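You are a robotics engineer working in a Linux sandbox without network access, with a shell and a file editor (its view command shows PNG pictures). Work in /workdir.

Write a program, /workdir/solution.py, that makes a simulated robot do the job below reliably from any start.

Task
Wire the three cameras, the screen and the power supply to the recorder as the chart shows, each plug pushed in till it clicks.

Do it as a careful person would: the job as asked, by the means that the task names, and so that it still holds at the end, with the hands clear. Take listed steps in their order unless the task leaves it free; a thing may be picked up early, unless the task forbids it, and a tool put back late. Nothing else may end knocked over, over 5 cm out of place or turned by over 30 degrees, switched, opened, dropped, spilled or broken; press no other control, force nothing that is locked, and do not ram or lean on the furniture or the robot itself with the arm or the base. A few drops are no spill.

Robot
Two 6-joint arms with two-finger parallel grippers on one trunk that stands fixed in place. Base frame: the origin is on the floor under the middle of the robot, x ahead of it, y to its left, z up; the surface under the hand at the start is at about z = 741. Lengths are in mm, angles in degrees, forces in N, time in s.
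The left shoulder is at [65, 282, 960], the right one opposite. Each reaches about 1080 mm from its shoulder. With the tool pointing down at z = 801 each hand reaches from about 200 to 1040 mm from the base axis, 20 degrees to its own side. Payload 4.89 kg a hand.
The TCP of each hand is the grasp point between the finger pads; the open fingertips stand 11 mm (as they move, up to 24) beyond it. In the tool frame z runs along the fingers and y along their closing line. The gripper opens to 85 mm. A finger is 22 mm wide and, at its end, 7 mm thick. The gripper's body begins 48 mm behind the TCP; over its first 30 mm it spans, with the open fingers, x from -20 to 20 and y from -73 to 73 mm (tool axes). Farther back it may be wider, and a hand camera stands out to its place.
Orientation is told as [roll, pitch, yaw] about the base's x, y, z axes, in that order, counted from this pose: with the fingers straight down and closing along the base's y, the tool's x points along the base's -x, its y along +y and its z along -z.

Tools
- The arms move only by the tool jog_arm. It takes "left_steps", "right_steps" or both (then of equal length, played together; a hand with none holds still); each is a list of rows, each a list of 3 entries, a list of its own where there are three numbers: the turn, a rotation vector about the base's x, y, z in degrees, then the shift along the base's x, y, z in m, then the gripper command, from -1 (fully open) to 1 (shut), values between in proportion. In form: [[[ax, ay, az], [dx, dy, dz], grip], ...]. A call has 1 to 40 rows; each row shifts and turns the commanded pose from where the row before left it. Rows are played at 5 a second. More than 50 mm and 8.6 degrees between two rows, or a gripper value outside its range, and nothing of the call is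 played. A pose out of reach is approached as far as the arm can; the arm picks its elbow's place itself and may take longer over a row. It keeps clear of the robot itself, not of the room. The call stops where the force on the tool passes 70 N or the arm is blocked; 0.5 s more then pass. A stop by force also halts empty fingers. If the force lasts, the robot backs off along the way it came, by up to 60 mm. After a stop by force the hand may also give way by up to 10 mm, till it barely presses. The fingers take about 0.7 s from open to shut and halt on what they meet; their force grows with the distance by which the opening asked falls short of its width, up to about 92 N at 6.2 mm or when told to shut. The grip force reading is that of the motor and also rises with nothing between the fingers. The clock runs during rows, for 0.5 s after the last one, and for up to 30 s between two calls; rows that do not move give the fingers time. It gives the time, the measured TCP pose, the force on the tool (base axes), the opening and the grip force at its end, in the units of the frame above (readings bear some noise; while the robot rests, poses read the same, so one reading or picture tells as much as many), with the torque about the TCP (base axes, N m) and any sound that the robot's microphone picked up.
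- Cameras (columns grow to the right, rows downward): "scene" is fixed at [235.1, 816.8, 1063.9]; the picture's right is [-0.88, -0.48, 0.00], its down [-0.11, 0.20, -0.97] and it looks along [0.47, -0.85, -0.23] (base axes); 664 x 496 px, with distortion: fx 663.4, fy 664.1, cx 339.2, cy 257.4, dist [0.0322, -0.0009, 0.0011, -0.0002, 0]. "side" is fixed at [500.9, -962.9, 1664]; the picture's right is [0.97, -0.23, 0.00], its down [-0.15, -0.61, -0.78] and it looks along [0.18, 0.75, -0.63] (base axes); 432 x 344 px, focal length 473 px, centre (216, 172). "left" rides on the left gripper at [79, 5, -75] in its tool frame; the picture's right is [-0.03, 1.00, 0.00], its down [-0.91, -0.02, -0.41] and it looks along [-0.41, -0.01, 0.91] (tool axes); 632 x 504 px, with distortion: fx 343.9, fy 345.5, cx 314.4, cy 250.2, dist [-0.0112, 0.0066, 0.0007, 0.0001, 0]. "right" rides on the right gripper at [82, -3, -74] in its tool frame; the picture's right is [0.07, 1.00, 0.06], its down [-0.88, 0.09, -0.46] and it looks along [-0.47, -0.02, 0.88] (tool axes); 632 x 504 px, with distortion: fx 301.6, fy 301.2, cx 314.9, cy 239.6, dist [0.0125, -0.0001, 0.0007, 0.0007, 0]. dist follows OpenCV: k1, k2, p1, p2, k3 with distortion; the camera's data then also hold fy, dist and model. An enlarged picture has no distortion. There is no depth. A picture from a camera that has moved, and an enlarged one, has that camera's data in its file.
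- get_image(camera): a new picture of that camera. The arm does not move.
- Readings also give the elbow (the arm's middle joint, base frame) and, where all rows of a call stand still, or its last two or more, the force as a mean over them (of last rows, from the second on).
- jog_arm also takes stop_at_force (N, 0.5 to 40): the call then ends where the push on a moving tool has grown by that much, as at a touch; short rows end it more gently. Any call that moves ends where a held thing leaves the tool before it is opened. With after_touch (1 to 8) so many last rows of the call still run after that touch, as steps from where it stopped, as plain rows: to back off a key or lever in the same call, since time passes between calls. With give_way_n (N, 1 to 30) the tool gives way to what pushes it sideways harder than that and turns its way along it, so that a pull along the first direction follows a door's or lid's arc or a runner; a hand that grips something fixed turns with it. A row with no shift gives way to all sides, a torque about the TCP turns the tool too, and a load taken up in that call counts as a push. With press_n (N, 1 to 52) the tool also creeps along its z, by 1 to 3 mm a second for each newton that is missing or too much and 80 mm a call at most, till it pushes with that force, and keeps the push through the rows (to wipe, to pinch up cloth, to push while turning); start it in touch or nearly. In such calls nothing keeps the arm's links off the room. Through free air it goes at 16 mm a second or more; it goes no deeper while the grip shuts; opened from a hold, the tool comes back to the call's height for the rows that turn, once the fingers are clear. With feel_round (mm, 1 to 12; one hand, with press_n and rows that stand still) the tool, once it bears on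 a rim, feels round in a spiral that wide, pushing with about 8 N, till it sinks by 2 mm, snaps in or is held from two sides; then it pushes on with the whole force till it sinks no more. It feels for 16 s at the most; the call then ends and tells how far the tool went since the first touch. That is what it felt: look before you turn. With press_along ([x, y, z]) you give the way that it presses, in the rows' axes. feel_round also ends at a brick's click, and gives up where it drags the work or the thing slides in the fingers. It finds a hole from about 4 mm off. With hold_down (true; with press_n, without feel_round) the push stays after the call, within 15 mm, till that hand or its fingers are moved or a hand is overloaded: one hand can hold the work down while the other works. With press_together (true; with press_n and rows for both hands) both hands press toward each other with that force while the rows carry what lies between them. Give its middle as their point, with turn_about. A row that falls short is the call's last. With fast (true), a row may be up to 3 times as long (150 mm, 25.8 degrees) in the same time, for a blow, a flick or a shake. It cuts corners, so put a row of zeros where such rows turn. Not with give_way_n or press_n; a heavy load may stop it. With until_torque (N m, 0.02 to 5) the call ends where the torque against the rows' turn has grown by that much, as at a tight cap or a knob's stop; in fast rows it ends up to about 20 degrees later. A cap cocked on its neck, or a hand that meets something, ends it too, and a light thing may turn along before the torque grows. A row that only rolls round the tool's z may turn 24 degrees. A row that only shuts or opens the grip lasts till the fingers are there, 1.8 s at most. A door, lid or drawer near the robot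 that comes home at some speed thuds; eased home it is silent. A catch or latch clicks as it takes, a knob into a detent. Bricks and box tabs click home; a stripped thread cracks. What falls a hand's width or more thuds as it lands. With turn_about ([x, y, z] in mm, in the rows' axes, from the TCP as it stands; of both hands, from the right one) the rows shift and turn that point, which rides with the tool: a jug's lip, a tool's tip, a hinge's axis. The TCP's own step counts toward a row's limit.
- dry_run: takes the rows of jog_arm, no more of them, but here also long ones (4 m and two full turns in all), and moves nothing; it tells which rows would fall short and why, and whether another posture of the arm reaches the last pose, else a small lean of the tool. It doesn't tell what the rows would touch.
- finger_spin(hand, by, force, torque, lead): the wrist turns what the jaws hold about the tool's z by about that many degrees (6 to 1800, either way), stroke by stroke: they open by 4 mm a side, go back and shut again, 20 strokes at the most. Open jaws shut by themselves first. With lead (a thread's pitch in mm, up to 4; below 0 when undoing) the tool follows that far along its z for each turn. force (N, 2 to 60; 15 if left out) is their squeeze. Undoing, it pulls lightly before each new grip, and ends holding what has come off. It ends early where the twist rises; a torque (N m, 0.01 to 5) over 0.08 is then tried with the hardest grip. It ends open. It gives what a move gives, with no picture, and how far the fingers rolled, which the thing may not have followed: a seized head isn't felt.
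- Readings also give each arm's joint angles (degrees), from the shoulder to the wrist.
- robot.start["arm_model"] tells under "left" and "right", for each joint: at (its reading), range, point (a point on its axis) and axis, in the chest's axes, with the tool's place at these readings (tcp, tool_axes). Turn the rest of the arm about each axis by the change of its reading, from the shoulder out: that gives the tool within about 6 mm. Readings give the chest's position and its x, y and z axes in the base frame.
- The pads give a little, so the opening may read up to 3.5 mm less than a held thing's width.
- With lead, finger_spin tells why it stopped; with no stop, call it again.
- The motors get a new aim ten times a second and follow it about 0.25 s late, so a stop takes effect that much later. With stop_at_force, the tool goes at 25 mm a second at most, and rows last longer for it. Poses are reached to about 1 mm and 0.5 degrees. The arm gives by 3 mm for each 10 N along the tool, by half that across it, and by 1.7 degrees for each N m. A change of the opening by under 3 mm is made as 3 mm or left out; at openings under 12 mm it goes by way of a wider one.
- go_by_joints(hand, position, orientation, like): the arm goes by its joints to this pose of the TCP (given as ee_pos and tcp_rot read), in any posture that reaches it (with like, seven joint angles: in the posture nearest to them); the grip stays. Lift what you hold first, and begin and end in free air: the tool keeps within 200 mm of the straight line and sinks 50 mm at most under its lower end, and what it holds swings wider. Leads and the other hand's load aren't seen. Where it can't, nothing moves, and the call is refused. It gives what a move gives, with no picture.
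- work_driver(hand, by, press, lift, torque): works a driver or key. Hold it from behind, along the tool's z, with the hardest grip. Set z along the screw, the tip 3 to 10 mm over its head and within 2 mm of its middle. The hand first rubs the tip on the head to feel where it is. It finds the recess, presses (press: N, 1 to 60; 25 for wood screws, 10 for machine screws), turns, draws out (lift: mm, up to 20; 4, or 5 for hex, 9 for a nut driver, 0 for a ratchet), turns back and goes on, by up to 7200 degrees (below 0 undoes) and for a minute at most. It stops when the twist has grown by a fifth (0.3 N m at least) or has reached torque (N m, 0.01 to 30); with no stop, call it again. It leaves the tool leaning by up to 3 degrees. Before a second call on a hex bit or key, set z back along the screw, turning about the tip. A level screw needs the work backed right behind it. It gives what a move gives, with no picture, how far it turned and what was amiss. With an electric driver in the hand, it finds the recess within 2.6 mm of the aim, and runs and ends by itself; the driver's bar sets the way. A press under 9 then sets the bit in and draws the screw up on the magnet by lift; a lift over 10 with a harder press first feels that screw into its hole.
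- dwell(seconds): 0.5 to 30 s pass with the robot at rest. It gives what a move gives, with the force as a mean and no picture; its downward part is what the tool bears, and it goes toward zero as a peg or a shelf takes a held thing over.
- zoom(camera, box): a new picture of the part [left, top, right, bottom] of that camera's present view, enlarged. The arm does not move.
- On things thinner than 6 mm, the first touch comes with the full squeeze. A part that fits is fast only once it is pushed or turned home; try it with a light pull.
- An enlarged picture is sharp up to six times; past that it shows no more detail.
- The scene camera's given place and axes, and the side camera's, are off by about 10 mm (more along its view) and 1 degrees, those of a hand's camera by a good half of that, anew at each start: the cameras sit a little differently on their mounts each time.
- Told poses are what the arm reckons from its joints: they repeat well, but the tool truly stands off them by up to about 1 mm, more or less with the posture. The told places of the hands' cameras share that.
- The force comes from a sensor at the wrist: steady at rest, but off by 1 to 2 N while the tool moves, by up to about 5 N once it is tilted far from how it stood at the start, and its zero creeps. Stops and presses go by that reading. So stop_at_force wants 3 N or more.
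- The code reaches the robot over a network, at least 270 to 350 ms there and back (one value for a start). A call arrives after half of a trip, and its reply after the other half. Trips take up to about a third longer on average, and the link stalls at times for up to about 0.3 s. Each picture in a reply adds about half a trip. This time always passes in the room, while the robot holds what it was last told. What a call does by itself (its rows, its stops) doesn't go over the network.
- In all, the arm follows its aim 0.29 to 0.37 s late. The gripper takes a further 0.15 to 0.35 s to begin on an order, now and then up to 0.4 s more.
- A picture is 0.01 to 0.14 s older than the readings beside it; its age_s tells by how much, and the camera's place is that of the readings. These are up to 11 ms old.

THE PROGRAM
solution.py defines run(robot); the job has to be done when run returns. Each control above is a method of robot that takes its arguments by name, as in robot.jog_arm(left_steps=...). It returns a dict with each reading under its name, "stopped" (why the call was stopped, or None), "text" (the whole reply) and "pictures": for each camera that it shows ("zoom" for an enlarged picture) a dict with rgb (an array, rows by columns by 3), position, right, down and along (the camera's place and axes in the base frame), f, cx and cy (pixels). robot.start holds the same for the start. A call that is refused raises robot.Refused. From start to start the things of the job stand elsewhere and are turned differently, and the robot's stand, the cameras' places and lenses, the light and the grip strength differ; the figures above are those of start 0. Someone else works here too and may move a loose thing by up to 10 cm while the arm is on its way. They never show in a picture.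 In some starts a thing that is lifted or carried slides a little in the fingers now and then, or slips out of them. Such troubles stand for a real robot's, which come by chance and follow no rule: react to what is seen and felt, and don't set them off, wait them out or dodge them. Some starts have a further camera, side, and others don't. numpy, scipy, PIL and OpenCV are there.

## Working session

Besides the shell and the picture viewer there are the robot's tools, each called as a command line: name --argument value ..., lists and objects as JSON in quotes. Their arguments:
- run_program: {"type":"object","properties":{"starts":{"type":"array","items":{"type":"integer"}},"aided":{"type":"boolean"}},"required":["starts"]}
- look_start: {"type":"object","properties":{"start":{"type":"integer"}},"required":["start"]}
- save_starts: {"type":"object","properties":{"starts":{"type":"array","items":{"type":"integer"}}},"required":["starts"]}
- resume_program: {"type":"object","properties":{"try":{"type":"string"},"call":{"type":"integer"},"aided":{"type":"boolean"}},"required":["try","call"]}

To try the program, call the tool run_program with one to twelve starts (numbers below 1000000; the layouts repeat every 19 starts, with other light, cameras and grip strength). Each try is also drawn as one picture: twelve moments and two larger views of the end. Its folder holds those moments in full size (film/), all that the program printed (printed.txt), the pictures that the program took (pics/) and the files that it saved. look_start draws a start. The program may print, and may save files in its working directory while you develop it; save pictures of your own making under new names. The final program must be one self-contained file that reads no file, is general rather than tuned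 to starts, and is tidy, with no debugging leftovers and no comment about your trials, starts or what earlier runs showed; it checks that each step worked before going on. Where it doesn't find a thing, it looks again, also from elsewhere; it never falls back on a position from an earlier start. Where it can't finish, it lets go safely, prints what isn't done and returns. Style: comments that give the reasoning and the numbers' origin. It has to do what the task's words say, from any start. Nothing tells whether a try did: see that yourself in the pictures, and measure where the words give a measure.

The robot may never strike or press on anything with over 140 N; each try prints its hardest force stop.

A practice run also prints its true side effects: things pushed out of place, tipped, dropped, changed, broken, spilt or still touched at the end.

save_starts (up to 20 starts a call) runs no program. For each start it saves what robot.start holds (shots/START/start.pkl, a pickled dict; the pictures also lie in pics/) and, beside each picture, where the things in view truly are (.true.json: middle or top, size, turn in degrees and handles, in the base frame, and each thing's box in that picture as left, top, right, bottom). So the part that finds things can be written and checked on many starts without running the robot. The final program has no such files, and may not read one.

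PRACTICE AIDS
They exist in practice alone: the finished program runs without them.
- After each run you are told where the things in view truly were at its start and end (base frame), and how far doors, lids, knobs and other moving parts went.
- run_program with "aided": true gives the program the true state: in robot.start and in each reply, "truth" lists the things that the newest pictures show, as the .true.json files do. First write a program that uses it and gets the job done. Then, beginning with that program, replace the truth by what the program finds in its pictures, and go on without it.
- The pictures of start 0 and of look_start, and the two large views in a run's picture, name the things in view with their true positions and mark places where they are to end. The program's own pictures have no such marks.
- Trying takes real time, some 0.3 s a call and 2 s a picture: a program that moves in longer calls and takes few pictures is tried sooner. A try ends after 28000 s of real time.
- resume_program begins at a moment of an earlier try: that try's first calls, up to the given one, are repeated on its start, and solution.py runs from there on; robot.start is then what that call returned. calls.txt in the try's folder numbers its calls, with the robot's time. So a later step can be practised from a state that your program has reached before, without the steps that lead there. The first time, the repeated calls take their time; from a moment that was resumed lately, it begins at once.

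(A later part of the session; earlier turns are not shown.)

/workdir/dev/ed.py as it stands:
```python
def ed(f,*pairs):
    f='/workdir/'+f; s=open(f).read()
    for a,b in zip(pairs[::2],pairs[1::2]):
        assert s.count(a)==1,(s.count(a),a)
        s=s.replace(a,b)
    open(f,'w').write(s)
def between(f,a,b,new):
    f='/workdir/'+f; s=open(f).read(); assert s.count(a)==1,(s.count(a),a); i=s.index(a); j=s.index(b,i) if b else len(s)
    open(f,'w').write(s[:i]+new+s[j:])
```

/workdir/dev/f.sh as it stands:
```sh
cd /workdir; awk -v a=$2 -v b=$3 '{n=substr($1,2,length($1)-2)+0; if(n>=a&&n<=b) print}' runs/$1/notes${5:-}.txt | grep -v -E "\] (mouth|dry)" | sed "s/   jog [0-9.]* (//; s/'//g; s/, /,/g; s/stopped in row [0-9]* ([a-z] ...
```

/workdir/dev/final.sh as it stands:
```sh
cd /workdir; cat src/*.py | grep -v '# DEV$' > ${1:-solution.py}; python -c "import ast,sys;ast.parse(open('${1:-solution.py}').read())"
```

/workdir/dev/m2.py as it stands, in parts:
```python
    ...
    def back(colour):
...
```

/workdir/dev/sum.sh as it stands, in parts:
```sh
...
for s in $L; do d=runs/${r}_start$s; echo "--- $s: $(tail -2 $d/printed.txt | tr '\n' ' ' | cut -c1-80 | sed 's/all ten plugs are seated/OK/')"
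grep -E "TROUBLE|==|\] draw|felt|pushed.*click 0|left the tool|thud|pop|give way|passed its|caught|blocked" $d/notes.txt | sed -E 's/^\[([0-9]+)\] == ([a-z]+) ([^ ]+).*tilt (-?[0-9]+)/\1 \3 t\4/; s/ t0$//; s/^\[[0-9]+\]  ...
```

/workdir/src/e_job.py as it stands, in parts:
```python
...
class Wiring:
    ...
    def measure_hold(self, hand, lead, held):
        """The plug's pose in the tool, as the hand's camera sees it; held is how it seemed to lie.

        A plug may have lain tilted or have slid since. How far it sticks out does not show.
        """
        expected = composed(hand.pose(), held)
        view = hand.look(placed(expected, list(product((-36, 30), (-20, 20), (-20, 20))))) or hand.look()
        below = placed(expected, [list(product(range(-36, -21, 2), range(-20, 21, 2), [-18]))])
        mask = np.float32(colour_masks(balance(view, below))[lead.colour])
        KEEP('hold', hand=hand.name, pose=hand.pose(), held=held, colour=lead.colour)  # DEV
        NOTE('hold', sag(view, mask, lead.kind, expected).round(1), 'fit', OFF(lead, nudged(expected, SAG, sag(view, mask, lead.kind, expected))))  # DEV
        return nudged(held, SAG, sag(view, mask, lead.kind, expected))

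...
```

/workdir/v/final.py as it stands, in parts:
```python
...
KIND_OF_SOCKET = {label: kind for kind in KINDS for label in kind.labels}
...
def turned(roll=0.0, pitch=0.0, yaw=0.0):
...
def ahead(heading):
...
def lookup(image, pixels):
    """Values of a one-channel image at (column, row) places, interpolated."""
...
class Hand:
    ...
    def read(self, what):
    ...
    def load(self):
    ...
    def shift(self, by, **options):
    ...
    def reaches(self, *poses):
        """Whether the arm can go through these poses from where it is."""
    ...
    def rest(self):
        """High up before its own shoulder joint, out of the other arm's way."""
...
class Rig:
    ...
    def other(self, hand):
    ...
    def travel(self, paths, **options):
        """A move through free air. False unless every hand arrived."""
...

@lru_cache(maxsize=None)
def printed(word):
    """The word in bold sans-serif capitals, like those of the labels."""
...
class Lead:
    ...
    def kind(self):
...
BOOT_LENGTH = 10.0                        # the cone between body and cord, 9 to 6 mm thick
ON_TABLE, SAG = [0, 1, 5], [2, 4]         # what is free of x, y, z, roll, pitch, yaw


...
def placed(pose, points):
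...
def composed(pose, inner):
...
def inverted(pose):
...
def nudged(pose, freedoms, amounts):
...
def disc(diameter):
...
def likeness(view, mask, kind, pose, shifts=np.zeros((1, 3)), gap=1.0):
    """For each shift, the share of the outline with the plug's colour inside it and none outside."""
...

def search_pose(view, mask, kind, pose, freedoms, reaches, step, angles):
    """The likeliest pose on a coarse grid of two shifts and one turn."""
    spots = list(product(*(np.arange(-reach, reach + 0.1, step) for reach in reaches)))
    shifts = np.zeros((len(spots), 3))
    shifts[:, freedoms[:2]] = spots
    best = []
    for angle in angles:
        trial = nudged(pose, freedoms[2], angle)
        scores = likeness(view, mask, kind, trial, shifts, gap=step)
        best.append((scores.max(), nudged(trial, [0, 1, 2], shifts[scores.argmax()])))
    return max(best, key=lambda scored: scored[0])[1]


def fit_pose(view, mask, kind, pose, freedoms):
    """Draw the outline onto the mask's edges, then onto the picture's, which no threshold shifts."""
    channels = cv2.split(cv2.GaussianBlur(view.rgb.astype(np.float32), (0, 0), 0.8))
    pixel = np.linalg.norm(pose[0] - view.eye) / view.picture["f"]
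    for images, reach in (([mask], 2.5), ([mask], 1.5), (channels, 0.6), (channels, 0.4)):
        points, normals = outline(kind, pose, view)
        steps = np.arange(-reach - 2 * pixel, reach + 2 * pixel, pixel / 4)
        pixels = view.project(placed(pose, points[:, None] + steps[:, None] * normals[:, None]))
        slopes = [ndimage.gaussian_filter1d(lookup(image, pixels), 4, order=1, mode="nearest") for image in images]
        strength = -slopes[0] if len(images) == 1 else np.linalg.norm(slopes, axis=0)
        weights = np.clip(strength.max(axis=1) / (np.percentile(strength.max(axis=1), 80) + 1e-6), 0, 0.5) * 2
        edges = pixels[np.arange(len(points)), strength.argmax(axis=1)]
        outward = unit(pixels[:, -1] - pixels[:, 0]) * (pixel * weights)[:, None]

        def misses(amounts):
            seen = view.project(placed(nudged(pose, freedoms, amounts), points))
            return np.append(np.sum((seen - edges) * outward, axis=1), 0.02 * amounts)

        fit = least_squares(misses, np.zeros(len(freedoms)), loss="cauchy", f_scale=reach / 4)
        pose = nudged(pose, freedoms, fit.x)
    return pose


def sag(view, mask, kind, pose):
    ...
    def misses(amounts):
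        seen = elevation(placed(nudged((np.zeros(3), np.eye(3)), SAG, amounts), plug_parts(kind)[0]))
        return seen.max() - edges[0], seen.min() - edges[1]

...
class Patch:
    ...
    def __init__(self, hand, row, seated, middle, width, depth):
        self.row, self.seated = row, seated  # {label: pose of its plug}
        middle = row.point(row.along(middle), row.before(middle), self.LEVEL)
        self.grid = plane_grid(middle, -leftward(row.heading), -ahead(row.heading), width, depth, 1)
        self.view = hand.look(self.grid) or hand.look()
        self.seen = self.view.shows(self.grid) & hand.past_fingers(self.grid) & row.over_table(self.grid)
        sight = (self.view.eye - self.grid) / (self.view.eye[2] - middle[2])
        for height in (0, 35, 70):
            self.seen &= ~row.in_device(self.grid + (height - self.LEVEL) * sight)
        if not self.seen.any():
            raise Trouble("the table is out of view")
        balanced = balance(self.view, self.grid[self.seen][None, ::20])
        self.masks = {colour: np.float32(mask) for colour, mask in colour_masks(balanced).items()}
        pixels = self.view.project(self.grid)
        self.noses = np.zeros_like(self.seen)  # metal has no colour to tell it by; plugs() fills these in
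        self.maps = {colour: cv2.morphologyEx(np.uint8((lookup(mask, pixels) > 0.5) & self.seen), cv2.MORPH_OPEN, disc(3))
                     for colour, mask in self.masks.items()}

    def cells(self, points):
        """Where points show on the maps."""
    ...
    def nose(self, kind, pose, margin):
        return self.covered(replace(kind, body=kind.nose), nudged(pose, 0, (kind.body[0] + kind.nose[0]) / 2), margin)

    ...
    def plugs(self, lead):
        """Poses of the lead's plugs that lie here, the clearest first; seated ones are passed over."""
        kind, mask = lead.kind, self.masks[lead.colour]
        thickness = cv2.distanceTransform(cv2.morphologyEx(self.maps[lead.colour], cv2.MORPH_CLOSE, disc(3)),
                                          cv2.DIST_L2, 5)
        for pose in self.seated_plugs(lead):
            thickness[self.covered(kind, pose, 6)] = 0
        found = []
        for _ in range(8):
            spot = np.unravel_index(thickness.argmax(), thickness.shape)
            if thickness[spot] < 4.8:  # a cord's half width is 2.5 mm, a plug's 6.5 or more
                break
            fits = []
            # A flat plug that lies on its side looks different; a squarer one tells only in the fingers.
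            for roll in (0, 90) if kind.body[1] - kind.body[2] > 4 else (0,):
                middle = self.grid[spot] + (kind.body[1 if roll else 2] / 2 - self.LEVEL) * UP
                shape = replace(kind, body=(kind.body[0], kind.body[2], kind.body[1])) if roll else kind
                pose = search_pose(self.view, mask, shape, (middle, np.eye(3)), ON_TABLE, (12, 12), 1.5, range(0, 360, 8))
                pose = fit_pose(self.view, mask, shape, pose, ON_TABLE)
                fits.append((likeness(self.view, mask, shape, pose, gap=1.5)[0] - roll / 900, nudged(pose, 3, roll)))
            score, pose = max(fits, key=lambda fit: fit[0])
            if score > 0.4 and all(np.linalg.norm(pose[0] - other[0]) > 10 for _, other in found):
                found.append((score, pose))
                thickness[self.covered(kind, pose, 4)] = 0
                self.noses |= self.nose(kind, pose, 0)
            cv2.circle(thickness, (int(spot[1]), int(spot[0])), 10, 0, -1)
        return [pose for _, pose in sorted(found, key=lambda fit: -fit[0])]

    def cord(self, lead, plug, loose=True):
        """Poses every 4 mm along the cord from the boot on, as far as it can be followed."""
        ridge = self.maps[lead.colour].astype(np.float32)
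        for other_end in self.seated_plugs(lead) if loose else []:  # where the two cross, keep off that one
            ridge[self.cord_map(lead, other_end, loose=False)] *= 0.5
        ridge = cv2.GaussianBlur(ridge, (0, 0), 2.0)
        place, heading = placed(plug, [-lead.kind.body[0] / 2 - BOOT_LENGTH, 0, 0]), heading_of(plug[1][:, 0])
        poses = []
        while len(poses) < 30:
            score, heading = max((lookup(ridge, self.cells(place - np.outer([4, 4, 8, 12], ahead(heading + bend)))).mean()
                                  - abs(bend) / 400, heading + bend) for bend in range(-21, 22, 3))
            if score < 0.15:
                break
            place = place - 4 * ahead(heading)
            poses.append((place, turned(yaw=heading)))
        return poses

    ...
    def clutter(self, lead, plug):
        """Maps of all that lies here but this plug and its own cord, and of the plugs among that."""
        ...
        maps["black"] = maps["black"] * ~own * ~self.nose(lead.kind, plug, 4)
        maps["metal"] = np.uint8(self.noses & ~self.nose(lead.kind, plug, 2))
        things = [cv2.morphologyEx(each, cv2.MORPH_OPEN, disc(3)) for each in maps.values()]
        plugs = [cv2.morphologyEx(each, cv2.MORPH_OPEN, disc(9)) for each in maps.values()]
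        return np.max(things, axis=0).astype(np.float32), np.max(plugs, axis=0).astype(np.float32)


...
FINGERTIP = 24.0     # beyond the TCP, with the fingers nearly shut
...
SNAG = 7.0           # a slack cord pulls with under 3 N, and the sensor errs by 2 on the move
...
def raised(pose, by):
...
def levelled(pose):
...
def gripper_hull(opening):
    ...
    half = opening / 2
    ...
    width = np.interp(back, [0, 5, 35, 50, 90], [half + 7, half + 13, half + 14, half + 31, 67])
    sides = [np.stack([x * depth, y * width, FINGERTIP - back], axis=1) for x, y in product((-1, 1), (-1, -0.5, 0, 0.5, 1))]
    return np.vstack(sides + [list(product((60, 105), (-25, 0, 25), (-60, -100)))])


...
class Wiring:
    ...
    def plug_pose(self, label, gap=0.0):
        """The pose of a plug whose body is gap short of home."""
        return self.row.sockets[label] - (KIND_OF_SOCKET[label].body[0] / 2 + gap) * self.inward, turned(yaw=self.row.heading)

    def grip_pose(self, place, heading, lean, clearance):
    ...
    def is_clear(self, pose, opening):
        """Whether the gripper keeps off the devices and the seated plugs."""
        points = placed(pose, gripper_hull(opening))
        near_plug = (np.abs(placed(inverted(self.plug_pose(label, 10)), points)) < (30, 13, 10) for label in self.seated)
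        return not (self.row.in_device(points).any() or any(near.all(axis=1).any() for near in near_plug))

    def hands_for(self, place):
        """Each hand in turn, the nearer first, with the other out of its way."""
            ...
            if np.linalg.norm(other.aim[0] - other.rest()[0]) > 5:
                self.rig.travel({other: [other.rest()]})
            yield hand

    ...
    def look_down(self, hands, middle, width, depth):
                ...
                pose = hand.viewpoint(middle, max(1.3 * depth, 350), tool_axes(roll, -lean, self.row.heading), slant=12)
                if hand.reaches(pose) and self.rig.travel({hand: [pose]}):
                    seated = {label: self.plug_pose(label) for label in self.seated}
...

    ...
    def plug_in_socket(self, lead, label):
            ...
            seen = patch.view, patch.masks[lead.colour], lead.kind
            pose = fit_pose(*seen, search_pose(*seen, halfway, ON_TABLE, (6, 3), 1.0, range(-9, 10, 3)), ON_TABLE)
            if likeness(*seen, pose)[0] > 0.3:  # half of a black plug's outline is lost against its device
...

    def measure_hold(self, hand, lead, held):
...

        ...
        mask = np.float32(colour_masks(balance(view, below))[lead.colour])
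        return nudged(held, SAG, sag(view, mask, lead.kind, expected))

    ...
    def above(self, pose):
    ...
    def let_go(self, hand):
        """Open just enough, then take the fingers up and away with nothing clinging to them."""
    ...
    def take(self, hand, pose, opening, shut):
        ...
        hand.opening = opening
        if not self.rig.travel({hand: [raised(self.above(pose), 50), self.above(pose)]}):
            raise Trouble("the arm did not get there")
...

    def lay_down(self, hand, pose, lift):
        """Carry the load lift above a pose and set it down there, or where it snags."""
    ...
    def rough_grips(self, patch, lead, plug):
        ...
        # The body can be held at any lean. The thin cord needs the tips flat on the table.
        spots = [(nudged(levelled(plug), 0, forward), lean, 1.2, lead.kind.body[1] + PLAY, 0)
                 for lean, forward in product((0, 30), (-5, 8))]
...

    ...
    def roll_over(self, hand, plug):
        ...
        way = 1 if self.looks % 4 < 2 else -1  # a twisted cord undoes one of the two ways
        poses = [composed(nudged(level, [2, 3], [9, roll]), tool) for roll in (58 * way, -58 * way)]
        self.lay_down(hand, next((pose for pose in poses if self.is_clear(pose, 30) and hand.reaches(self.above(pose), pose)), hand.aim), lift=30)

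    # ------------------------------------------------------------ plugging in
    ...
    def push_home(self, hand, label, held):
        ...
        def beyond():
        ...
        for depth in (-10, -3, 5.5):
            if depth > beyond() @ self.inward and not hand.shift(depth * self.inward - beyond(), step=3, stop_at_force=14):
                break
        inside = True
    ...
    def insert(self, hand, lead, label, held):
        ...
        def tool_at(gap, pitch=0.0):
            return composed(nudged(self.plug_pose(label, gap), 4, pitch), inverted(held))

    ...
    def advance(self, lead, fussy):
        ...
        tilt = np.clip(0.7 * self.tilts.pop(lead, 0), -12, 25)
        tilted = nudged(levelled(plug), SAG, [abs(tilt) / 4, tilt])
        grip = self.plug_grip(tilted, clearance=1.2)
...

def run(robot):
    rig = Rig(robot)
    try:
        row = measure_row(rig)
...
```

```bash
cd /workdir && python - <<'EOF'
exec(open('dev/ed.py').read())
f='src/d_plugs.py'
ed(f,'''        self.maps = {colour: cv2.morphologyEx(np.uint8((lookup(mask, pixels) > 0.5) & self.seen), cv2.MORPH_OPEN, disc(3))
                     for colour, mask in self.masks.items()}
''','''        self.maps = {colour: thicker(3, (lookup(mask, pixels) > 0.5) & self.seen)
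                     for colour, mask in self.masks.items()}
''','''@lru_cache(maxsize=None)
def plug_parts''','''def thicker(least, area):
    """What is left of an area without its parts that are under so many pixels wide."""
    return cv2.morphologyEx(np.uint8(area), cv2.MORPH_OPEN, disc(least))


@lru_cache(maxsize=None)
def plug_parts''','''                pose = search_pose(self.view, mask, shape, (middle, np.eye(3)), ON_TABLE, (12, 12), 1.5, range(0, 360, 8))
                pose = fit_pose(self.view, mask, shape, pose, ON_TABLE)
                fits.append((likeness(self.view, mask, shape, pose, gap=1.5)[0] - roll / 900, nudged(pose, 3, roll)))
''','''                seen = self.view, mask, shape
                pose = search_pose(*seen, (middle, np.eye(3)), ON_TABLE, (12, 12), 1.5, range(0, 360, 8))
                pose = fit_pose(*seen, pose, ON_TABLE)
                rarity = 0.1 if roll else 0.0
                fits.append((likeness(*seen, pose, gap=1.5)[0] - rarity, nudged(pose, ROLL, roll)))
''','''            score, heading = max((lookup(ridge, self.cells(place - np.outer([4, 4, 8, 12], ahead(heading + bend)))).mean()
                                  - abs(bend) / 400, heading + bend) for bend in range(-21, 22, 3))
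''','''            ways = []
            for bend in range(-21, 22, 3):  # looking 12 mm on bridges a cord that crosses; straight on wins a tie
                onward = self.cells(place - np.outer([4, 4, 8, 12], ahead(heading + bend)))
                ways.append((lookup(ridge, onward).mean() - abs(bend) / 400, heading + bend))
            score, heading = max(ways)
''','''        maps["metal"] = np.uint8(self.noses & ~self.nose(lead.kind, plug, 2))
        things = [cv2.morphologyEx(each, cv2.MORPH_OPEN, disc(3)) for each in maps.values()]
        plugs = [cv2.morphologyEx(each, cv2.MORPH_OPEN, disc(9)) for each in maps.values()]
        return np.max(things, axis=0).astype(np.float32), np.max(plugs, axis=0).astype(np.float32)
''','''        maps["metal"] = self.noses & ~self.nose(lead.kind, plug, 2)
        # A cord is 4.5 mm thick and a plug 13 or more.
        return [np.float32(np.max([thicker(least, each) for each in maps.values()], axis=0)) for least in (3, 9)]
''','''        trial = nudged(pose, freedoms[2], angle)
        scores = likeness(view, mask, kind, trial, shifts, gap=step)
        best.append((scores.max(), nudged(trial, [0, 1, 2], shifts[scores.argmax()])))
''','''        candidate = nudged(pose, YAW, angle)
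        scores = likeness(view, mask, kind, candidate, shifts, gap=step)
        best.append((scores.max(), nudged(candidate, [X, Y, Z], shifts[scores.argmax()])))
''','''def search_pose(view, mask, kind, pose, freedoms, reaches, step, angles):
    """The likeliest pose on a coarse grid of two shifts and one turn."""
    spots = list(product(*(np.arange(-reach, reach + 0.1, step) for reach in reaches)))
    shifts = np.zeros((len(spots), 3))
    shifts[:, freedoms[:2]] = spots
''','''def search_pose(view, mask, kind, pose, reaches, step, angles):
    """The likeliest pose on a coarse grid of level shifts and turns."""
    shifts = np.array(list(product(*(np.arange(-reach, reach + 0.1, step) for reach in reaches), [0.0])))
''','''def fit_pose(view, mask, kind, pose, freedoms):
    """Draw the outline onto the mask's edges, then onto the picture's, which no threshold shifts."""
''','''def fit_pose(view, mask, kind, pose):
    """Draw the outline onto the mask's edges, then onto the picture's, which no threshold shifts."""
    freedoms = [X, Y, YAW]
''','''ON_TABLE, SAG = [0, 1, 5], [2, 4]         # what is free of x, y, z, roll, pitch, yaw
''','''X, Y, Z, ROLL, PITCH, YAW = range(6)      # the ways in which a pose can be nudged, in its own axes
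''','''(middle, np.eye(3)), ON_TABLE, (12, 12)''','''(middle, np.eye(3)), (12, 12)''','''fit_pose(*seen, pose, ON_TABLE)''','''fit_pose(*seen, pose)''',
"np.eye(3)), SAG, amounts)","np.eye(3)), [Z, PITCH], amounts)",
"nudged(pose, 0, (kind.body[0]","nudged(pose, X, (kind.body[0]",
'''            if score > 0.4 and all(''','''            # A free plug scores about 0.9, and one under a cord over half of that.
            if score > 0.4 and all(''')
f='src/e_job.py'
ed(f,'''    sides = [np.stack([x * depth, y * width, FINGERTIP - back], axis=1) for x, y in product((-1, 1), (-1, -0.5, 0, 0.5, 1))]
''','''    sides = [np.stack([x * depth, y * width, FINGERTIP - back], axis=1)
             for x, y in product((-1, 1), (-1, -0.5, 0, 0.5, 1))]
''','''        return self.row.sockets[label] - (KIND_OF_SOCKET[label].body[0] / 2 + gap) * self.inward, turned(yaw=self.row.heading)
''','''        mouth = self.row.sockets[label], turned(yaw=self.row.heading)
        return nudged(mouth, X, -KIND_OF_SOCKET[label].body[0] / 2 - gap)
''','''        near_plug = (np.abs(placed(inverted(self.plug_pose(label, 10)), points)) < (30, 13, 10) for label in self.seated)
''','''        box = (30, 13, 10)  # half sizes: body and boot with 2.5 mm to spare
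        near_plug = (np.abs(placed(inverted(self.plug_pose(label, 10)), points)) < box for label in self.seated)
''','''        poses = [composed(nudged(level, [2, 3], [9, roll]), tool) for roll in (58 * way, -58 * way)]
        self.lay_down(hand, next((pose for pose in poses if self.is_clear(pose, 30) and hand.reaches(self.above(pose), pose)), hand.aim), lift=30)
''','''        # 58 degrees are well past its balance, and 9 mm higher the lower finger clears the table.
        poses = (composed(nudged(level, [Z, ROLL], [9, roll]), tool) for roll in (58 * way, -58 * way))
        possible = (pose for pose in poses if self.is_clear(pose, 30) and hand.reaches(self.above(pose), pose))
        self.lay_down(hand, next(possible, hand.aim), lift=30)
''','''            if depth > beyond() @ self.inward and not hand.shift(depth * self.inward - beyond(), step=3, stop_at_force=14):
''','''            way = depth * self.inward - beyond()
            if way @ self.inward > 0 and not hand.shift(way, step=3, stop_at_force=14):
''','''fit_pose(*seen, search_pose(*seen, halfway, ON_TABLE, (6, 3), 1.0, range(-9, 10, 3)), ON_TABLE)''','''fit_pose(*seen, search_pose(*seen, halfway, (6, 3), 1.0, range(-9, 10, 3)))''',
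"nudged(expected, SAG,","nudged(expected, [Z, PITCH],","nudged(held, SAG,","nudged(held, [Z, PITCH],","nudged(levelled(plug), SAG,","nudged(levelled(plug), [Z, PITCH],",
"nudged(levelled(plug), 0, forward)","nudged(levelled(plug), X, forward)","nudged(self.plug_pose(label, gap), 4, pitch)","nudged(self.plug_pose(label, gap), PITCH, pitch)",
'''    def hands_for(self, place):''','''    def go(self, hand, *poses):
        """Take an empty hand through free air, freeing it if a cord holds it back. False unless it arrived."""
        arrived = self.rig.travel({hand: poses})
        if not arrived and np.linalg.norm(hand.load()[0]) > SNAG:
            self.let_go(hand)
        return arrived

    def hands_for(self, place):''',
"self.rig.travel({other: [other.rest()]})","self.go(other, other.rest())",
"self.rig.travel({hand: [pose]})","self.go(hand, pose)",
"self.rig.travel({hand: [raised(self.above(pose), 50), self.above(pose)]})","self.go(hand, raised(self.above(pose), 50), self.above(pose))",
'''def run(robot):
''','''def run(robot):
    """Do the job, tell what is left undone, and take the hands clear."""
''')
EOF
grep -n -E "SAG|ON_TABLE|nudged\(" src/*.py | grep -v DEV | cut -c1-150; sh dev/final.sh v/final.py; awk 'length>120' v/final.py; sh dev/build.sh dev/m2.py
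```

```text
src/d_plugs.py:27:def nudged(pose, freedoms, amounts):
src/d_plugs.py:86:        candidate = nudged(pose, YAW, angle)
src/d_plugs.py:88:        best.append((scores.max(), nudged(candidate, [X, Y, Z], shifts[scores.argmax()])))
src/d_plugs.py:108:            seen = view.project(placed(nudged(pose, freedoms, amounts), points))
src/d_plugs.py:112:        pose = nudged(pose, freedoms, fit.x)
src/d_plugs.py:139:        seen = elevation(placed(nudged((np.zeros(3), np.eye(3)), [Z, PITCH], amounts), plug_parts(kind)[0]))
src/d_plugs.py:191:        return self.covered(replace(kind, body=kind.nose), nudged(pose, X, (kind.body[0] + kind.nose[0]) / 2), margin)
src/d_plugs.py:217:                fits.append((likeness(*seen, pose, gap=1.5)[0] - rarity, nudged(pose, ROLL, roll)))
src/e_job.py:83:        return nudged(mouth, X, -KIND_OF_SOCKET[label].body[0] / 2 - gap)
src/e_job.py:192:        return nudged(held, [Z, PITCH], sag(view, mask, lead.kind, expected))
src/e_job.py:273:        spots = [(nudged(levelled(plug), X, forward), lean, 1.2, lead.kind.body[1] + PLAY, 0)
src/e_job.py:333:        poses = (composed(nudged(level, [Z, ROLL], [9, roll]), tool) for roll in (58 * way, -58 * way))
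src/e_job.py:401:            return composed(nudged(self.plug_pose(label, gap), PITCH, pitch), inverted(held))
src/e_job.py:488:        tilted = nudged(levelled(plug), [Z, PITCH], [abs(tilt) / 4, tilt])
```

run_program --starts '[49,51,8,17,18,2,3,4]' --aided true

```text
start 49: the program ran to its end; ended at 1799 s after 929 calls; force stops 0; side effects: none; picture: runs/018_start49/film.png
truly, at the start (base frame, mm): red lead middle [581.0, 499.0, 749.0]; red plug middle [689.0, 427.0, 753.0], turned -154.0 degrees; red plug middle [640.0, 393.0, 753.0], turned -124.0 degrees; black lead middle [615.0, 246.0, 749.0]; black plug middle [726.0, 186.0, 753.0], turned -165.0 degrees; black plug middle [669.0, 121.0, 753.0], turned -150.0 degrees; yellow lead middle [549.0, 18.0, 749.0]; yellow plug middle [689.0, 48.0, 754.0], turned -84.0 degrees; yellow plug middle [657.0, -75.0, 754.0], turned -119.0 degrees; blue lead middle [460.0, -124.0, 749.0]; blue plug middle [557.0, -86.0, 754.0], turned -96.0 degrees; blue plug middle [601.0, -109.0, 754.0], turned -64.0 degrees; green lead middle [496.0, -271.0, 749.0]; green plug middle [638.0, -256.0, 754.0], turned -106.0 degrees; green plug middle [605.0, -344.0, 754.0], turned -104.0 degrees
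truly, at the end (base frame, mm): red lead middle [639.0, 286.0, 764.0]; red plug middle [763.0, 405.0, 786.0], turned -95.0 degrees; red plug middle [742.0, 151.0, 786.0], turned -95.0 degrees; black lead middle [622.0, 194.0, 762.0]; black plug middle [751.0, 265.0, 786.0], turned -95.0 degrees; black plug middle [738.0, 103.0, 786.0], turned -95.0 degrees; yellow lead middle [607.0, -23.0, 762.0]; yellow plug middle [735.0, 48.0, 786.0], turned -95.0 degrees; yellow plug middle [719.0, -138.0, 786.0], turned -95.0 degrees; blue lead middle [597.0, -115.0, 762.0]; blue plug middle [726.0, -56.0, 786.0], turned -95.0 degrees; blue plug middle [712.0, -222.0, 786.0], turned -97.0 degrees; green lead middle [610.0, -150.0, 763.0]; green plug middle [729.0, -21.0, 786.0], turned -95.0 degrees; green plug middle [705.0, -307.0, 786.0], turned -95.0 degrees
green lead: the plug is not where it was seen
green lead: the plug is not where it was seen
green lead: the plug is not where it was seen
green lead: the plug is not where it was seen
green lead: the plug is not where it was seen
all ten plugs are seated
real 2483 cpu 128

start 51: the program ran to its end; ended at 1189 s after 612 calls; force stops 0; side effects: none; picture: runs/018_start51/film.png
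truly, at the start (base frame, mm): red lead middle [660.0, 268.0, 747.0]; red plug middle [797.0, 207.0, 751.0], turned -125.0 degrees; red plug middle [725.0, 197.0, 751.0], turned -114.0 degrees; black lead middle [708.0, 68.0, 747.0]; black plug middle [839.0, 134.0, 751.0], turned -69.0 degrees; black plug middle [816.0, 77.0, 751.0], turned -71.0 degrees; yellow lead middle [649.0, -80.0, 747.0]; yellow plug middle [779.0, -13.0, 752.0], turned -75.0 degrees; yellow plug middle [776.0, -139.0, 752.0], turned -104.0 degrees; blue lead middle [596.0, -267.0, 747.0]; blue plug middle [727.0, -195.0, 752.0], turned -81.0 degrees; blue plug middle [713.0, -304.0, 752.0], turned -49.0 degrees; green lead middle [517.0, -470.0, 746.0]; green plug middle [613.0, -384.0, 752.0], turned -52.0 degrees; green plug middle [646.0, -444.0, 752.0], turned -43.0 degrees
truly, at the end (base frame, mm): red lead middle [754.0, 127.0, 760.0]; red plug middle [878.0, 254.0, 784.0], turned -94.0 degrees; red plug middle [857.0, 0.0, 785.0], turned -95.0 degrees; black lead middle [737.0, 46.0, 762.0]; black plug middle [866.0, 114.0, 784.0], turned -95.0 degrees; black plug middle [853.0, -48.0, 784.0], turned -95.0 degrees; yellow lead middle [719.0, -187.0, 761.0]; yellow plug middle [850.0, -103.0, 785.0], turned -94.0 degrees; yellow plug middle [835.0, -289.0, 784.0], turned -96.0 degrees; blue lead middle [711.0, -276.0, 761.0]; blue plug middle [842.0, -208.0, 784.0], turned -94.0 degrees; blue plug middle [828.0, -375.0, 784.0], turned -94.0 degrees; green lead middle [738.0, -331.0, 774.0]; green plug middle [821.0, -459.0, 785.0], turned -94.0 degrees; green plug middle [845.0, -173.0, 784.0], turned -94.0 degrees
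all ten plugs are seated
real 1814 cpu 77

start 8: the program ran to its end; ended at 1379 s after 711 calls; force stops 0; side effects: none; picture: runs/018_start8/film.png
truly, at the start (base frame, mm): red lead middle [540.0, 221.0, 741.0]; red plug middle [649.0, 345.0, 745.0], turned -35.0 degrees; red plug middle [642.0, 221.0, 745.0], turned -54.0 degrees; black lead middle [637.0, 213.0, 741.0]; black plug middle [716.0, 259.0, 745.0], turned -121.0 degrees; black plug middle [764.0, 218.0, 745.0], turned -61.0 degrees; yellow lead middle [653.0, -2.0, 741.0]; yellow plug middle [766.0, 67.0, 746.0], turned -78.0 degrees; yellow plug middle [793.0, -28.0, 746.0], turned -95.0 degrees; blue lead middle [703.0, -218.0, 742.0]; blue plug middle [786.0, -116.0, 746.0], turned -53.0 degrees; blue plug middle [823.0, -164.0, 746.0], turned -53.0 degrees; green lead middle [655.0, -301.0, 741.0]; green plug middle [777.0, -251.0, 746.0], turned -81.0 degrees; green plug middle [786.0, -310.0, 746.0], turned -81.0 degrees
truly, at the end (base frame, mm): red lead middle [693.0, 262.0, 756.0]; red plug middle [791.0, 400.0, 778.0], turned -82.0 degrees; red plug middle [822.0, 147.0, 778.0], turned -83.0 degrees; black lead middle [700.0, 163.0, 754.0]; black plug middle [808.0, 261.0, 778.0], turned -83.0 degrees; black plug middle [828.0, 99.0, 778.0], turned -83.0 degrees; yellow lead middle [740.0, -85.0, 754.0]; yellow plug middle [836.0, 44.0, 778.0], turned -82.0 degrees; yellow plug middle [859.0, -141.0, 778.0], turned -83.0 degrees; blue lead middle [751.0, -171.0, 755.0]; blue plug middle [849.0, -60.0, 778.0], turned -82.0 degrees; blue plug middle [869.0, -225.0, 778.0], turned -84.0 degrees; green lead middle [772.0, -172.0, 762.0]; green plug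 middle [845.0, -25.0, 778.0], turned -82.0 degrees; green plug middle [880.0, -310.0, 778.0], turned 97.0 degrees
blue lead: something is in the fingers' way
all ten plugs are seated
real 2103 cpu 94

start 17: the program ran to its end; ended at 2105 s after 1054 calls; force stops 0; side effects: none; picture: runs/018_start17/film.png
truly, at the start (base frame, mm): red lead middle [586.0, 238.0, 752.0]; red plug middle [701.0, 280.0, 756.0], turned -73.0 degrees; red plug middle [715.0, 253.0, 756.0], turned -75.0 degrees; black lead middle [656.0, 142.0, 752.0]; black plug middle [793.0, 180.0, 756.0], turned -92.0 degrees; black plug middle [772.0, 81.0, 756.0], turned -108.0 degrees; yellow lead middle [629.0, -38.0, 752.0]; yellow plug middle [745.0, 2.0, 757.0], turned -89.0 degrees; yellow plug middle [771.0, -90.0, 757.0], turned -96.0 degrees; blue lead middle [622.0, -253.0, 753.0]; blue plug middle [762.0, -213.0, 757.0], turned -74.0 degrees; blue plug middle [737.0, -278.0, 757.0], turned -94.0 degrees; green lead middle [562.0, -348.0, 754.0]; green plug middle [672.0, -346.0, 758.0], turned -98.0 degrees; green plug middle [694.0, -415.0, 757.0], turned -115.0 degrees
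truly, at the end (base frame, mm): red lead middle [708.0, 236.0, 768.0]; red plug middle [830.0, 356.0, 790.0], turned -93.0 degrees; red plug middle [814.0, 102.0, 789.0], turned -94.0 degrees; black lead middle [693.0, 132.0, 766.0]; black plug middle [821.0, 217.0, 790.0], turned -93.0 degrees; black plug middle [811.0, 54.0, 789.0], turned -94.0 degrees; yellow lead middle [681.0, -91.0, 765.0]; yellow plug middle [809.0, -1.0, 789.0], turned -93.0 degrees; yellow plug middle [798.0, -187.0, 789.0], turned -94.0 degrees; blue lead middle [706.0, -181.0, 772.0]; blue plug middle [803.0, -105.0, 789.0], turned -94.0 degrees; blue plug middle [793.0, -272.0, 790.0], turned -94.0 degrees; green lead middle [686.0, -212.0, 767.0]; green plug middle [805.0, -71.0, 789.0], turned -91.0 degrees; green plug middle [787.0, -357.0, 789.0], turned -94.0 degrees
blue lead: something is in the fingers' way
blue lead: something is in the fingers' way
blue lead: something is in the fingers' way
black lead: no loose plug found
black lead: no loose plug found
black lead: no loose plug found
black lead: no loose plug found
black lead: no loose plug found
black lead: no loose plug found
black lead: no loose plug found
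all ten plugs are seated
real 3053 cpu 194

start 18: the program ran to its end; ended at 1494 s after 778 calls; force stops 0; side effects: none; picture: runs/018_start18/film.png
truly, at the start (base frame, mm): red lead middle [598.0, 419.0, 745.0]; red plug middle [716.0, 342.0, 749.0], turned -147.0 degrees; red plug middle [656.0, 323.0, 749.0], turned -118.0 degrees; black lead middle [536.0, 306.0, 745.0]; black plug middle [629.0, 286.0, 749.0], turned -131.0 degrees; black plug middle [670.0, 237.0, 749.0], turned -105.0 degrees; yellow lead middle [553.0, 111.0, 745.0]; yellow plug middle [648.0, 152.0, 750.0], turned -98.0 degrees; yellow plug middle [705.0, 111.0, 750.0], turned -77.0 degrees; blue lead middle [539.0, -88.0, 745.0]; blue plug middle [613.0, 13.0, 750.0], turned -62.0 degrees; blue plug middle [685.0, -55.0, 750.0], turned -61.0 degrees; green lead middle [551.0, -232.0, 745.0]; green plug middle [713.0, -174.0, 750.0], turned -86.0 degrees; green plug middle [631.0, -295.0, 750.0], turned -63.0 degrees
truly, at the end (base frame, mm): red lead middle [601.0, 321.0, 761.0]; red plug middle [710.0, 453.0, 782.0], turned -87.0 degrees; red plug middle [722.0, 198.0, 782.0], turned -87.0 degrees; black lead middle [598.0, 222.0, 759.0]; black plug middle [716.0, 313.0, 782.0], turned -87.0 degrees; black plug middle [724.0, 150.0, 782.0], turned -87.0 degrees; yellow lead middle [610.0, -8.0, 761.0]; yellow plug middle [729.0, 95.0, 782.0], turned -86.0 degrees; yellow plug middle [737.0, -92.0, 782.0], turned -88.0 degrees; blue lead middle [614.0, -104.0, 757.0]; blue plug middle [734.0, -10.0, 782.0], turned -87.0 degrees; blue plug middle [742.0, -177.0, 782.0], turned -87.0 degrees; green lead middle [657.0, -128.0, 768.0]; green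 plug middle [746.0, -261.0, 783.0], turned -87.0 degrees; green plug middle [732.0, 25.0, 782.0], turned -87.0 degrees
red lead: the plug did not go into POWER
red lead: the plug did not go into POWER
red lead: the plug did not go into POWER
red lead: the plug did not go into POWER
red lead: the plug did not go into POWER
red lead: something is in the fingers' way
all ten plugs are seated
real 2099 cpu 104

start 2: the program ran to its end; ended at 1421 s after 738 calls; force stops 0; side effects: none; picture: runs/018_start2/film.png
truly, at the start (base frame, mm): red lead middle [686.0, 263.0, 737.0]; red plug middle [818.0, 215.0, 741.0], turned -130.0 degrees; red plug middle [757.0, 163.0, 741.0], turned -119.0 degrees; black lead middle [669.0, 24.0, 739.0]; black plug middle [748.0, 117.0, 741.0], turned -64.0 degrees; black plug middle [816.0, 43.0, 741.0], turned -79.0 degrees; yellow lead middle [661.0, -96.0, 740.0]; yellow plug middle [788.0, -55.0, 742.0], turned -88.0 degrees; yellow plug middle [788.0, -118.0, 742.0], turned -71.0 degrees; blue lead middle [617.0, -342.0, 738.0]; blue plug middle [681.0, -234.0, 742.0], turned -17.0 degrees; blue plug middle [765.0, -329.0, 742.0], turned -68.0 degrees; green lead middle [652.0, -449.0, 738.0]; green plug middle [756.0, -421.0, 742.0], turned -120.0 degrees; green plug middle [797.0, -508.0, 742.0], turned -97.0 degrees
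truly, at the end (base frame, mm): red lead middle [759.0, 174.0, 752.0]; red plug middle [877.0, 296.0, 774.0], turned -91.0 degrees; red plug middle [870.0, 42.0, 774.0], turned -91.0 degrees; black lead middle [753.0, 54.0, 751.0]; black plug middle [873.0, 156.0, 774.0], turned -92.0 degrees; black plug middle [868.0, -6.0, 774.0], turned -92.0 degrees; yellow lead middle [760.0, -110.0, 758.0]; yellow plug middle [868.0, -62.0, 774.0], turned -91.0 degrees; yellow plug middle [862.0, -248.0, 774.0], turned -93.0 degrees; blue lead middle [772.0, -225.0, 753.0]; blue plug middle [860.0, -332.0, 774.0], turned -94.0 degrees; blue plug middle [865.0, -166.0, 774.0], turned -91.0 degrees; green lead middle [771.0, -260.0, 758.0]; green plug middle [866.0, -131.0, 775.0], turned -92.0 degrees; green plug middle [857.0, -418.0, 774.0], turned -92.0 degrees
red lead: the plug did not go into POWER
red lead: the plug did not go into POWER
red lead: the plug did not go into POWER
red lead: the plug did not go into POWER
all ten plugs are seated
real 2205 cpu 98

start 3: the program ran to its end; ended at 2117 s after 1068 calls; force stops 0; side effects: none; picture: runs/018_start3/film.png
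truly, at the start (base frame, mm): red lead middle [621.0, 224.0, 749.0]; red plug middle [700.0, 297.0, 752.0], turned -73.0 degrees; red plug middle [766.0, 259.0, 752.0], turned -74.0 degrees; black lead middle [663.0, 48.0, 749.0]; black plug middle [793.0, 9.0, 752.0], turned -134.0 degrees; black plug middle [756.0, -12.0, 752.0], turned -117.0 degrees; yellow lead middle [695.0, -92.0, 749.0]; yellow plug middle [799.0, -73.0, 753.0], turned -98.0 degrees; yellow plug middle [842.0, -101.0, 753.0], turned -90.0 degrees; blue lead middle [691.0, -336.0, 749.0]; blue plug middle [796.0, -287.0, 753.0], turned -90.0 degrees; blue plug middle [838.0, -353.0, 753.0], turned -82.0 degrees; green lead middle [616.0, -422.0, 750.0]; green plug middle [723.0, -345.0, 753.0], turned -101.0 degrees; green plug middle [762.0, -490.0, 753.0], turned -91.0 degrees
truly, at the end (base frame, mm): red lead middle [801.0, 158.0, 771.0]; red plug middle [877.0, 26.0, 786.0], turned -92.0 degrees; red plug middle [883.0, 281.0, 786.0], turned -91.0 degrees; black lead middle [756.0, 47.0, 763.0]; black plug middle [880.0, 141.0, 786.0], turned -91.0 degrees; black plug middle [876.0, -22.0, 786.0], turned -91.0 degrees; yellow lead middle [751.0, -171.0, 764.0]; yellow plug middle [877.0, -77.0, 786.0], turned -90.0 degrees; yellow plug middle [873.0, -264.0, 786.0], turned -92.0 degrees; blue lead middle [749.0, -264.0, 760.0]; blue plug middle [875.0, -182.0, 786.0], turned -91.0 degrees; blue plug middle [871.0, -349.0, 786.0], turned -91.0 degrees; green lead middle [793.0, -295.0, 772.0]; green plug middle [869.0, -434.0, 786.0], turned -91.0 degrees; green plug middle [875.0, -147.0, 786.0], turned -91.0 degrees
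red lead: neither the plug nor its cord can be reached
red lead: neither the plug nor its cord can be reached
red lead: neither the plug nor its cord can be reached
red lead: neither the plug nor its cord can be reached
red lead: neither the plug nor its cord can be reached
red lead: the plug is not where it was seen
red lead: the plug in 12 V does not go home
red lead: the plug in 12 V does not go home
red lead: the plug in 12 V does not go home
red lead: the plug is not where it was seen
all ten plugs are seated
real 3030 cpu 150

start 4: the program ran to its end; ended at 2601 s after 1311 calls; force stops 0; side effects: none; picture: runs/018_start4/film.png
truly, at the start (base frame, mm): red lead middle [631.0, 381.0, 751.0]; red plug middle [756.0, 453.0, 755.0], turned -85.0 degrees; red plug middle [761.0, 326.0, 755.0], turned -86.0 degrees; black lead middle [606.0, 202.0, 753.0]; black plug middle [693.0, 241.0, 755.0], turned -94.0 degrees; black plug middle [766.0, 180.0, 755.0], turned -101.0 degrees; yellow lead middle [604.0, 135.0, 752.0]; yellow plug middle [743.0, 131.0, 756.0], turned -116.0 degrees; yellow plug middle [703.0, 64.0, 756.0], turned -77.0 degrees; blue lead middle [534.0, -134.0, 751.0]; blue plug middle [657.0, -77.0, 756.0], turned -68.0 degrees; blue plug middle [649.0, -104.0, 756.0], turned -58.0 degrees; green lead middle [668.0, -326.0, 752.0]; green plug middle [788.0, -226.0, 756.0], turned -38.0 degrees; green plug middle [749.0, -288.0, 756.0], turned -48.0 degrees
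truly, at the end (base frame, mm): red lead middle [617.0, 417.0, 752.0]; red plug middle [772.0, 483.0, 778.0], turned -67.0 degrees; red plug middle [695.0, 303.0, 755.0], turned -110.0 degrees; black lead middle [658.0, 264.0, 767.0]; black plug middle [779.0, 353.0, 789.0], turned -89.0 degrees; black plug middle [783.0, 190.0, 789.0], turned -89.0 degrees; yellow lead middle [665.0, 45.0, 766.0]; yellow plug middle [787.0, 135.0, 789.0], turned -88.0 degrees; yellow plug middle [791.0, -52.0, 788.0], turned -88.0 degrees; blue lead middle [666.0, -57.0, 764.0]; blue plug middle [789.0, 30.0, 788.0], turned -88.0 degrees; blue plug middle [793.0, -137.0, 789.0], turned -89.0 degrees; green lead middle [715.0, -83.0, 776.0]; green plug middle [795.0, -222.0, 789.0], turned -89.0 degrees; green plug middle [788.0, 65.0, 789.0], turned -88.0 degrees
red lead: the plug did not go into POWER
red lead: the plug did not go into POWER
red lead: the plug did not go into POWER
red lead: the plug did not go into POWER
red lead: the plug did not go into POWER
red lead: the plug did not go into POWER
red lead: the plug did not go into POWER
red lead: the plug did not go into POWER
red lead: the fingers did not close on the plug
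red lead: the fingers did not close on the plug
red lead: the fingers did not close on the plug
red lead: the fingers did not close on the plug
red lead: the fingers did not close on the plug
red lead: the fingers did not close on the plug
red lead: the fingers did not close on the plug
red lead: the fingers did not close on the plug
red lead: the fingers did not close on the plug
red lead: the fingers did not close on the plug
red lead: the fingers did not close on the plug
red lead: the fingers did not close on the plug
red lead: the fingers did not close on the plug
red lead: the fingers did not close on the plug
red lead: the fingers did not close on the plug
red lead: the fingers did not close on the plug
red lead: the fingers did not close on the plug
red lead: the fingers did not close on the plug
red lead: the fingers did not close on the plug
red lead: the fingers did not close on the plug
red lead: the fingers did not close on the plug
red lead: the fingers did not close on the plug
red lead: the fingers did not close on the plug
red lead: the fingers did not close on the plug
red lead: the fingers did not close on the plug
red lead: the fingers did not close on the plug
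red lead: the fingers did not close on the plug
red lead: the fingers did not close on the plug
red lead: the fingers did not close on the plug
red lead: the fingers did not close on the plug
red lead: the fingers did not close on the plug
red lead: the fingers did not close on the plug
red lead: the fingers did not close on the plug
red lead: the fingers did not close on the plug
red lead: the fingers did not close on the plug
red lead: the fingers did not close on the plug
red lead: the fingers did not close on the plug
red lead: the fingers did not close on the plug
red lead: the fingers did not close on the plug
red lead: the fingers did not close on the plug
not plugged in: 12 V, POWER
real 2956 cpu 115
```

```bash
cd /workdir; sh dev/sum.sh 018 | sed -E 's/[0-9]+ (1|3|4|12|DOOR|TILL|STOCK|VIDEO|SCREEN|POWER),/./g; s/(\.?! the fingers did not close on the plug,)+/!noclose*,/g; s/(! no loose plug found,)+/!none*,/g; s/! the plug is not where it was seen/!moved/g; s/! the plug did not go into/!not/g; s/left the tool/slip/g' | cut -c1-700; grep -E "in socket POWER" runs/018_start4/notes.txt | head -4; grep -n "no loose" runs/018_start17/notes.txt | head -2; grep "not where" runs/018_start49/notes.txt; grep -E "neither|go home" runs/018_start3/notes.txt | cut -c1-40
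```

```text
--- 2: OK real 2205 cpu 98 
[213] == MISCHIEF done tilt 0,..DRAW8,.DRAW-5,.DRAW8,.344 green,DRAW-5,.....522 red,DRAW-5,..!not POWER,.!not POWER,.!not POWER,.!not POWER,..
--- 3: OK real 3030 cpu 150 
[213] == MISCHIEF done tilt 0,..DRAW-98,.DRAW-5,290 green,DRAW-5,....DRAW8,..DRAW8,..DRAW-37,[514] slip,....! neither the plug nor its cord can be reached,.! neither the plug nor its cord can be reached,.! neither the plug nor its cord can be reached,.! neither the plug nor its cord can be reached,.! neither the plug nor its cord can be reached,!moved,.DRAW8,.DRAW-137,[734] slip,[796] pushed [-62.2 8.4 7.3] click 0,[807] pushed [-66.3 8.8 9.7] click 0,[818] pushed [-61.4 8.8 7.2] click 0,! the plug in 12 V does not go home,[838] pushed [-26.9 3.5 3.6] click 0,[840] felt [ 2. -17.9 -2.4],[845] pushed [-30.7 4.9 3.3] click 0,[847] felt [ 2.2 -17.3 -3.1],[852] pushed [-27.3 2.6 3. ] click 0,! t
--- 4: not plugged in: 12 V, POWER real 2956 cpu 115 
DRAW-37,DRAW-81,[232] caught [-2.6 0.7 0. ],[259] == MISCHIEF done tilt 0,..DRAW8,.351 green,DRAW-5,.....532 red,DRAW-5,..!not POWER,.!not POWER,.!not POWER,.!not POWER,.!not POWER,.!not POWER,.!not POWER,.!not POWER,!noclose*,
--- 8: OK real 2103 cpu 94 
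[224] == MISCHIEF done tilt 0,.263 green,DRAW8,.DRAW-37,[287] slip,.DRAW-41,[305] slip,[306] slip,[307] slip,[308] slip,.! something is in the fingers' way,.DRAW-53,[341] slip,355 green,DRAW8,........DRAW-37,..
--- 17: OK real 3053 cpu 194 
DRAW8,[235] == MISCHIEF done tilt 0,.DRAW8,260 yellow,DRAW-5,.DRAW8,.327 green,DRAW-5,.DRAW-60,.DRAW-61,.! something is in the fingers' way,.DRAW8,! something is in the fingers' way,.DRAW-56,.DRAW-56,.! something is in the fingers' way,.....DRAW-70,.DRAW-78,..DRAW-41,[697] slip,!none*,...DRAW-37,.DRAW-5,..
--- 18: OK real 2099 cpu 104 
DRAW-81,[241] == MISCHIEF done tilt 0,248 green,DRAW-5,..DRAW8,..382 green,DRAW-5,....530 red,DRAW-5,..!not POWER,.!not POWER,.!not POWER,.!not POWER,.!not POWER,.! something is in the fingers' way,..
--- 49: OK real 2483 cpu 128 
[217] == MISCHIEF done tilt 0,224 yellow,DRAW-5,...351 green,DRAW-5,.DRAW8,...DRAW-5,!moved,!moved,DRAW-5,!moved,!moved,!moved,DRAW-77,.DRAW-5,..DRAW8,..DRAW-5,.DRAW-37,.DRAW-5,...
--- 51: OK real 1814 cpu 77 
[214] == MISCHIEF done tilt 0,.....DRAW-5,....DRAW-37,...
[759] in socket POWER 0.78 [-11.1  -3.6   0. ]
[771] in socket POWER 0.84 [-11.   -4.6   0. ]
[783] in socket POWER 0.78 [-10.8  -3.    0. ]
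[795] in socket POWER 0.81 [-11.1  -3.3   0. ]
120:[720] TROUBLE no loose plug found
121:[736] TROUBLE no loose plug found
[487] TROUBLE the plug is not where it was seen
[502] TROUBLE the plug is not where it was seen
[540] TROUBLE the plug is not where it was seen
[555] TROUBLE the plug is not where it was seen
[562] TROUBLE the plug is not where it was seen
[646] TROUBLE neither the plug nor its c
[658] TROUBLE neither the plug nor its c
[670] TROUBLE neither the plug nor its c
[682] TROUBLE neither the plug nor its c
[694] TROUBLE neither the plug nor its c
[825] TROUBLE the plug in 12 V does not 
[859] TROUBLE the plug in 12 V does not 
[904] TROUBLE the plug in 12 V does not 
```

```bash
cd /workdir && sh dev/f.sh 018_start4 755 772 130; sh dev/f.sh 018_start3 778 796 130; sh dev/f.sh 018_start17 688 722 130 2 | grep -E "plug black|==|draw"; sh dev/f.sh 018_start49 478 503 130 2 | grep -E "plug green|==|draw"; python dev/vp.py 018_start4 759 018_start3 645 783 018_start17 690 707 018_start49 482 487 502
```

```text
[756] in socket VIDEO 0.6 [ 0.4 -0.7  0. ]
[759] in socket POWER 0.78 [-11.1  -3.6   0. ]
[763] width 0.0 short [ 0.5 -2.4 -0.1]
[768] TROUBLE the fingers did not close on the plug
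[771] in socket POWER 0.84 [-11.   -4.6   0. ]
[778] in socket POWER 0.0 [-12.2  -2.5   0. ]
[782] in socket 12 V 0.48 [-7.7  2.   0. ]
[786] width 13.3 short [-1.7 -0.3 -2.6]
[788] entered [ 2.4  0.  -0.3] [-12.    2.2   1.5]
[796] pushed [-62.2   8.4   7.3] click 0
[692] plug black [0.43,0.45] [763.9  98.5 760.5] -9.2
[692] == black SCREEN left [764.  98. 760.] -9 off [2.1,3.5,4.2,0.0,3.0,-12.2] crowd True clear True tilt 0
[693] draw left grip [-41. -12.   3.] by [-30.  60.   0.] 6
[712] plug black [0.32,0.23] [731.9 164.8 756.5] 17.0
[716] plug black [0.28,0.13] [730.5 165.4 756.5] -163.8
[716] plug black [0.27,0.1] [730.3 165.3 756.5] -163.5
[479] plug green [0.33] [ 638.6 -190.9  754.3] -38.6
[479] plug green [0.33] [ 638.6 -190.9  754.3] -38.3
[483] plug green [0.54] [ 638.5 -191.   754.3] -38.9
[483] plug green [0.31] [ 638.7 -191.1  754.3] -39.9
[483] plug green [0.31] [ 638.7 -191.1  754.3] -39.9
[487] plug green [0.39] [ 639.2 -190.7  754.3] -39.6
[487] plug green [0.38] [ 639.2 -190.7  754.3] 141.1
[494] plug green [0.38] [ 639.  -191.1  754.3] -39.7
[494] plug green [0.38] [ 639.  -191.1  754.3] -39.8
[494] plug green [0.38] [ 638.9 -191.   754.3] -39.7
[498] plug green [0.64] [ 638.5 -191.4  754.3] -38.4
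```

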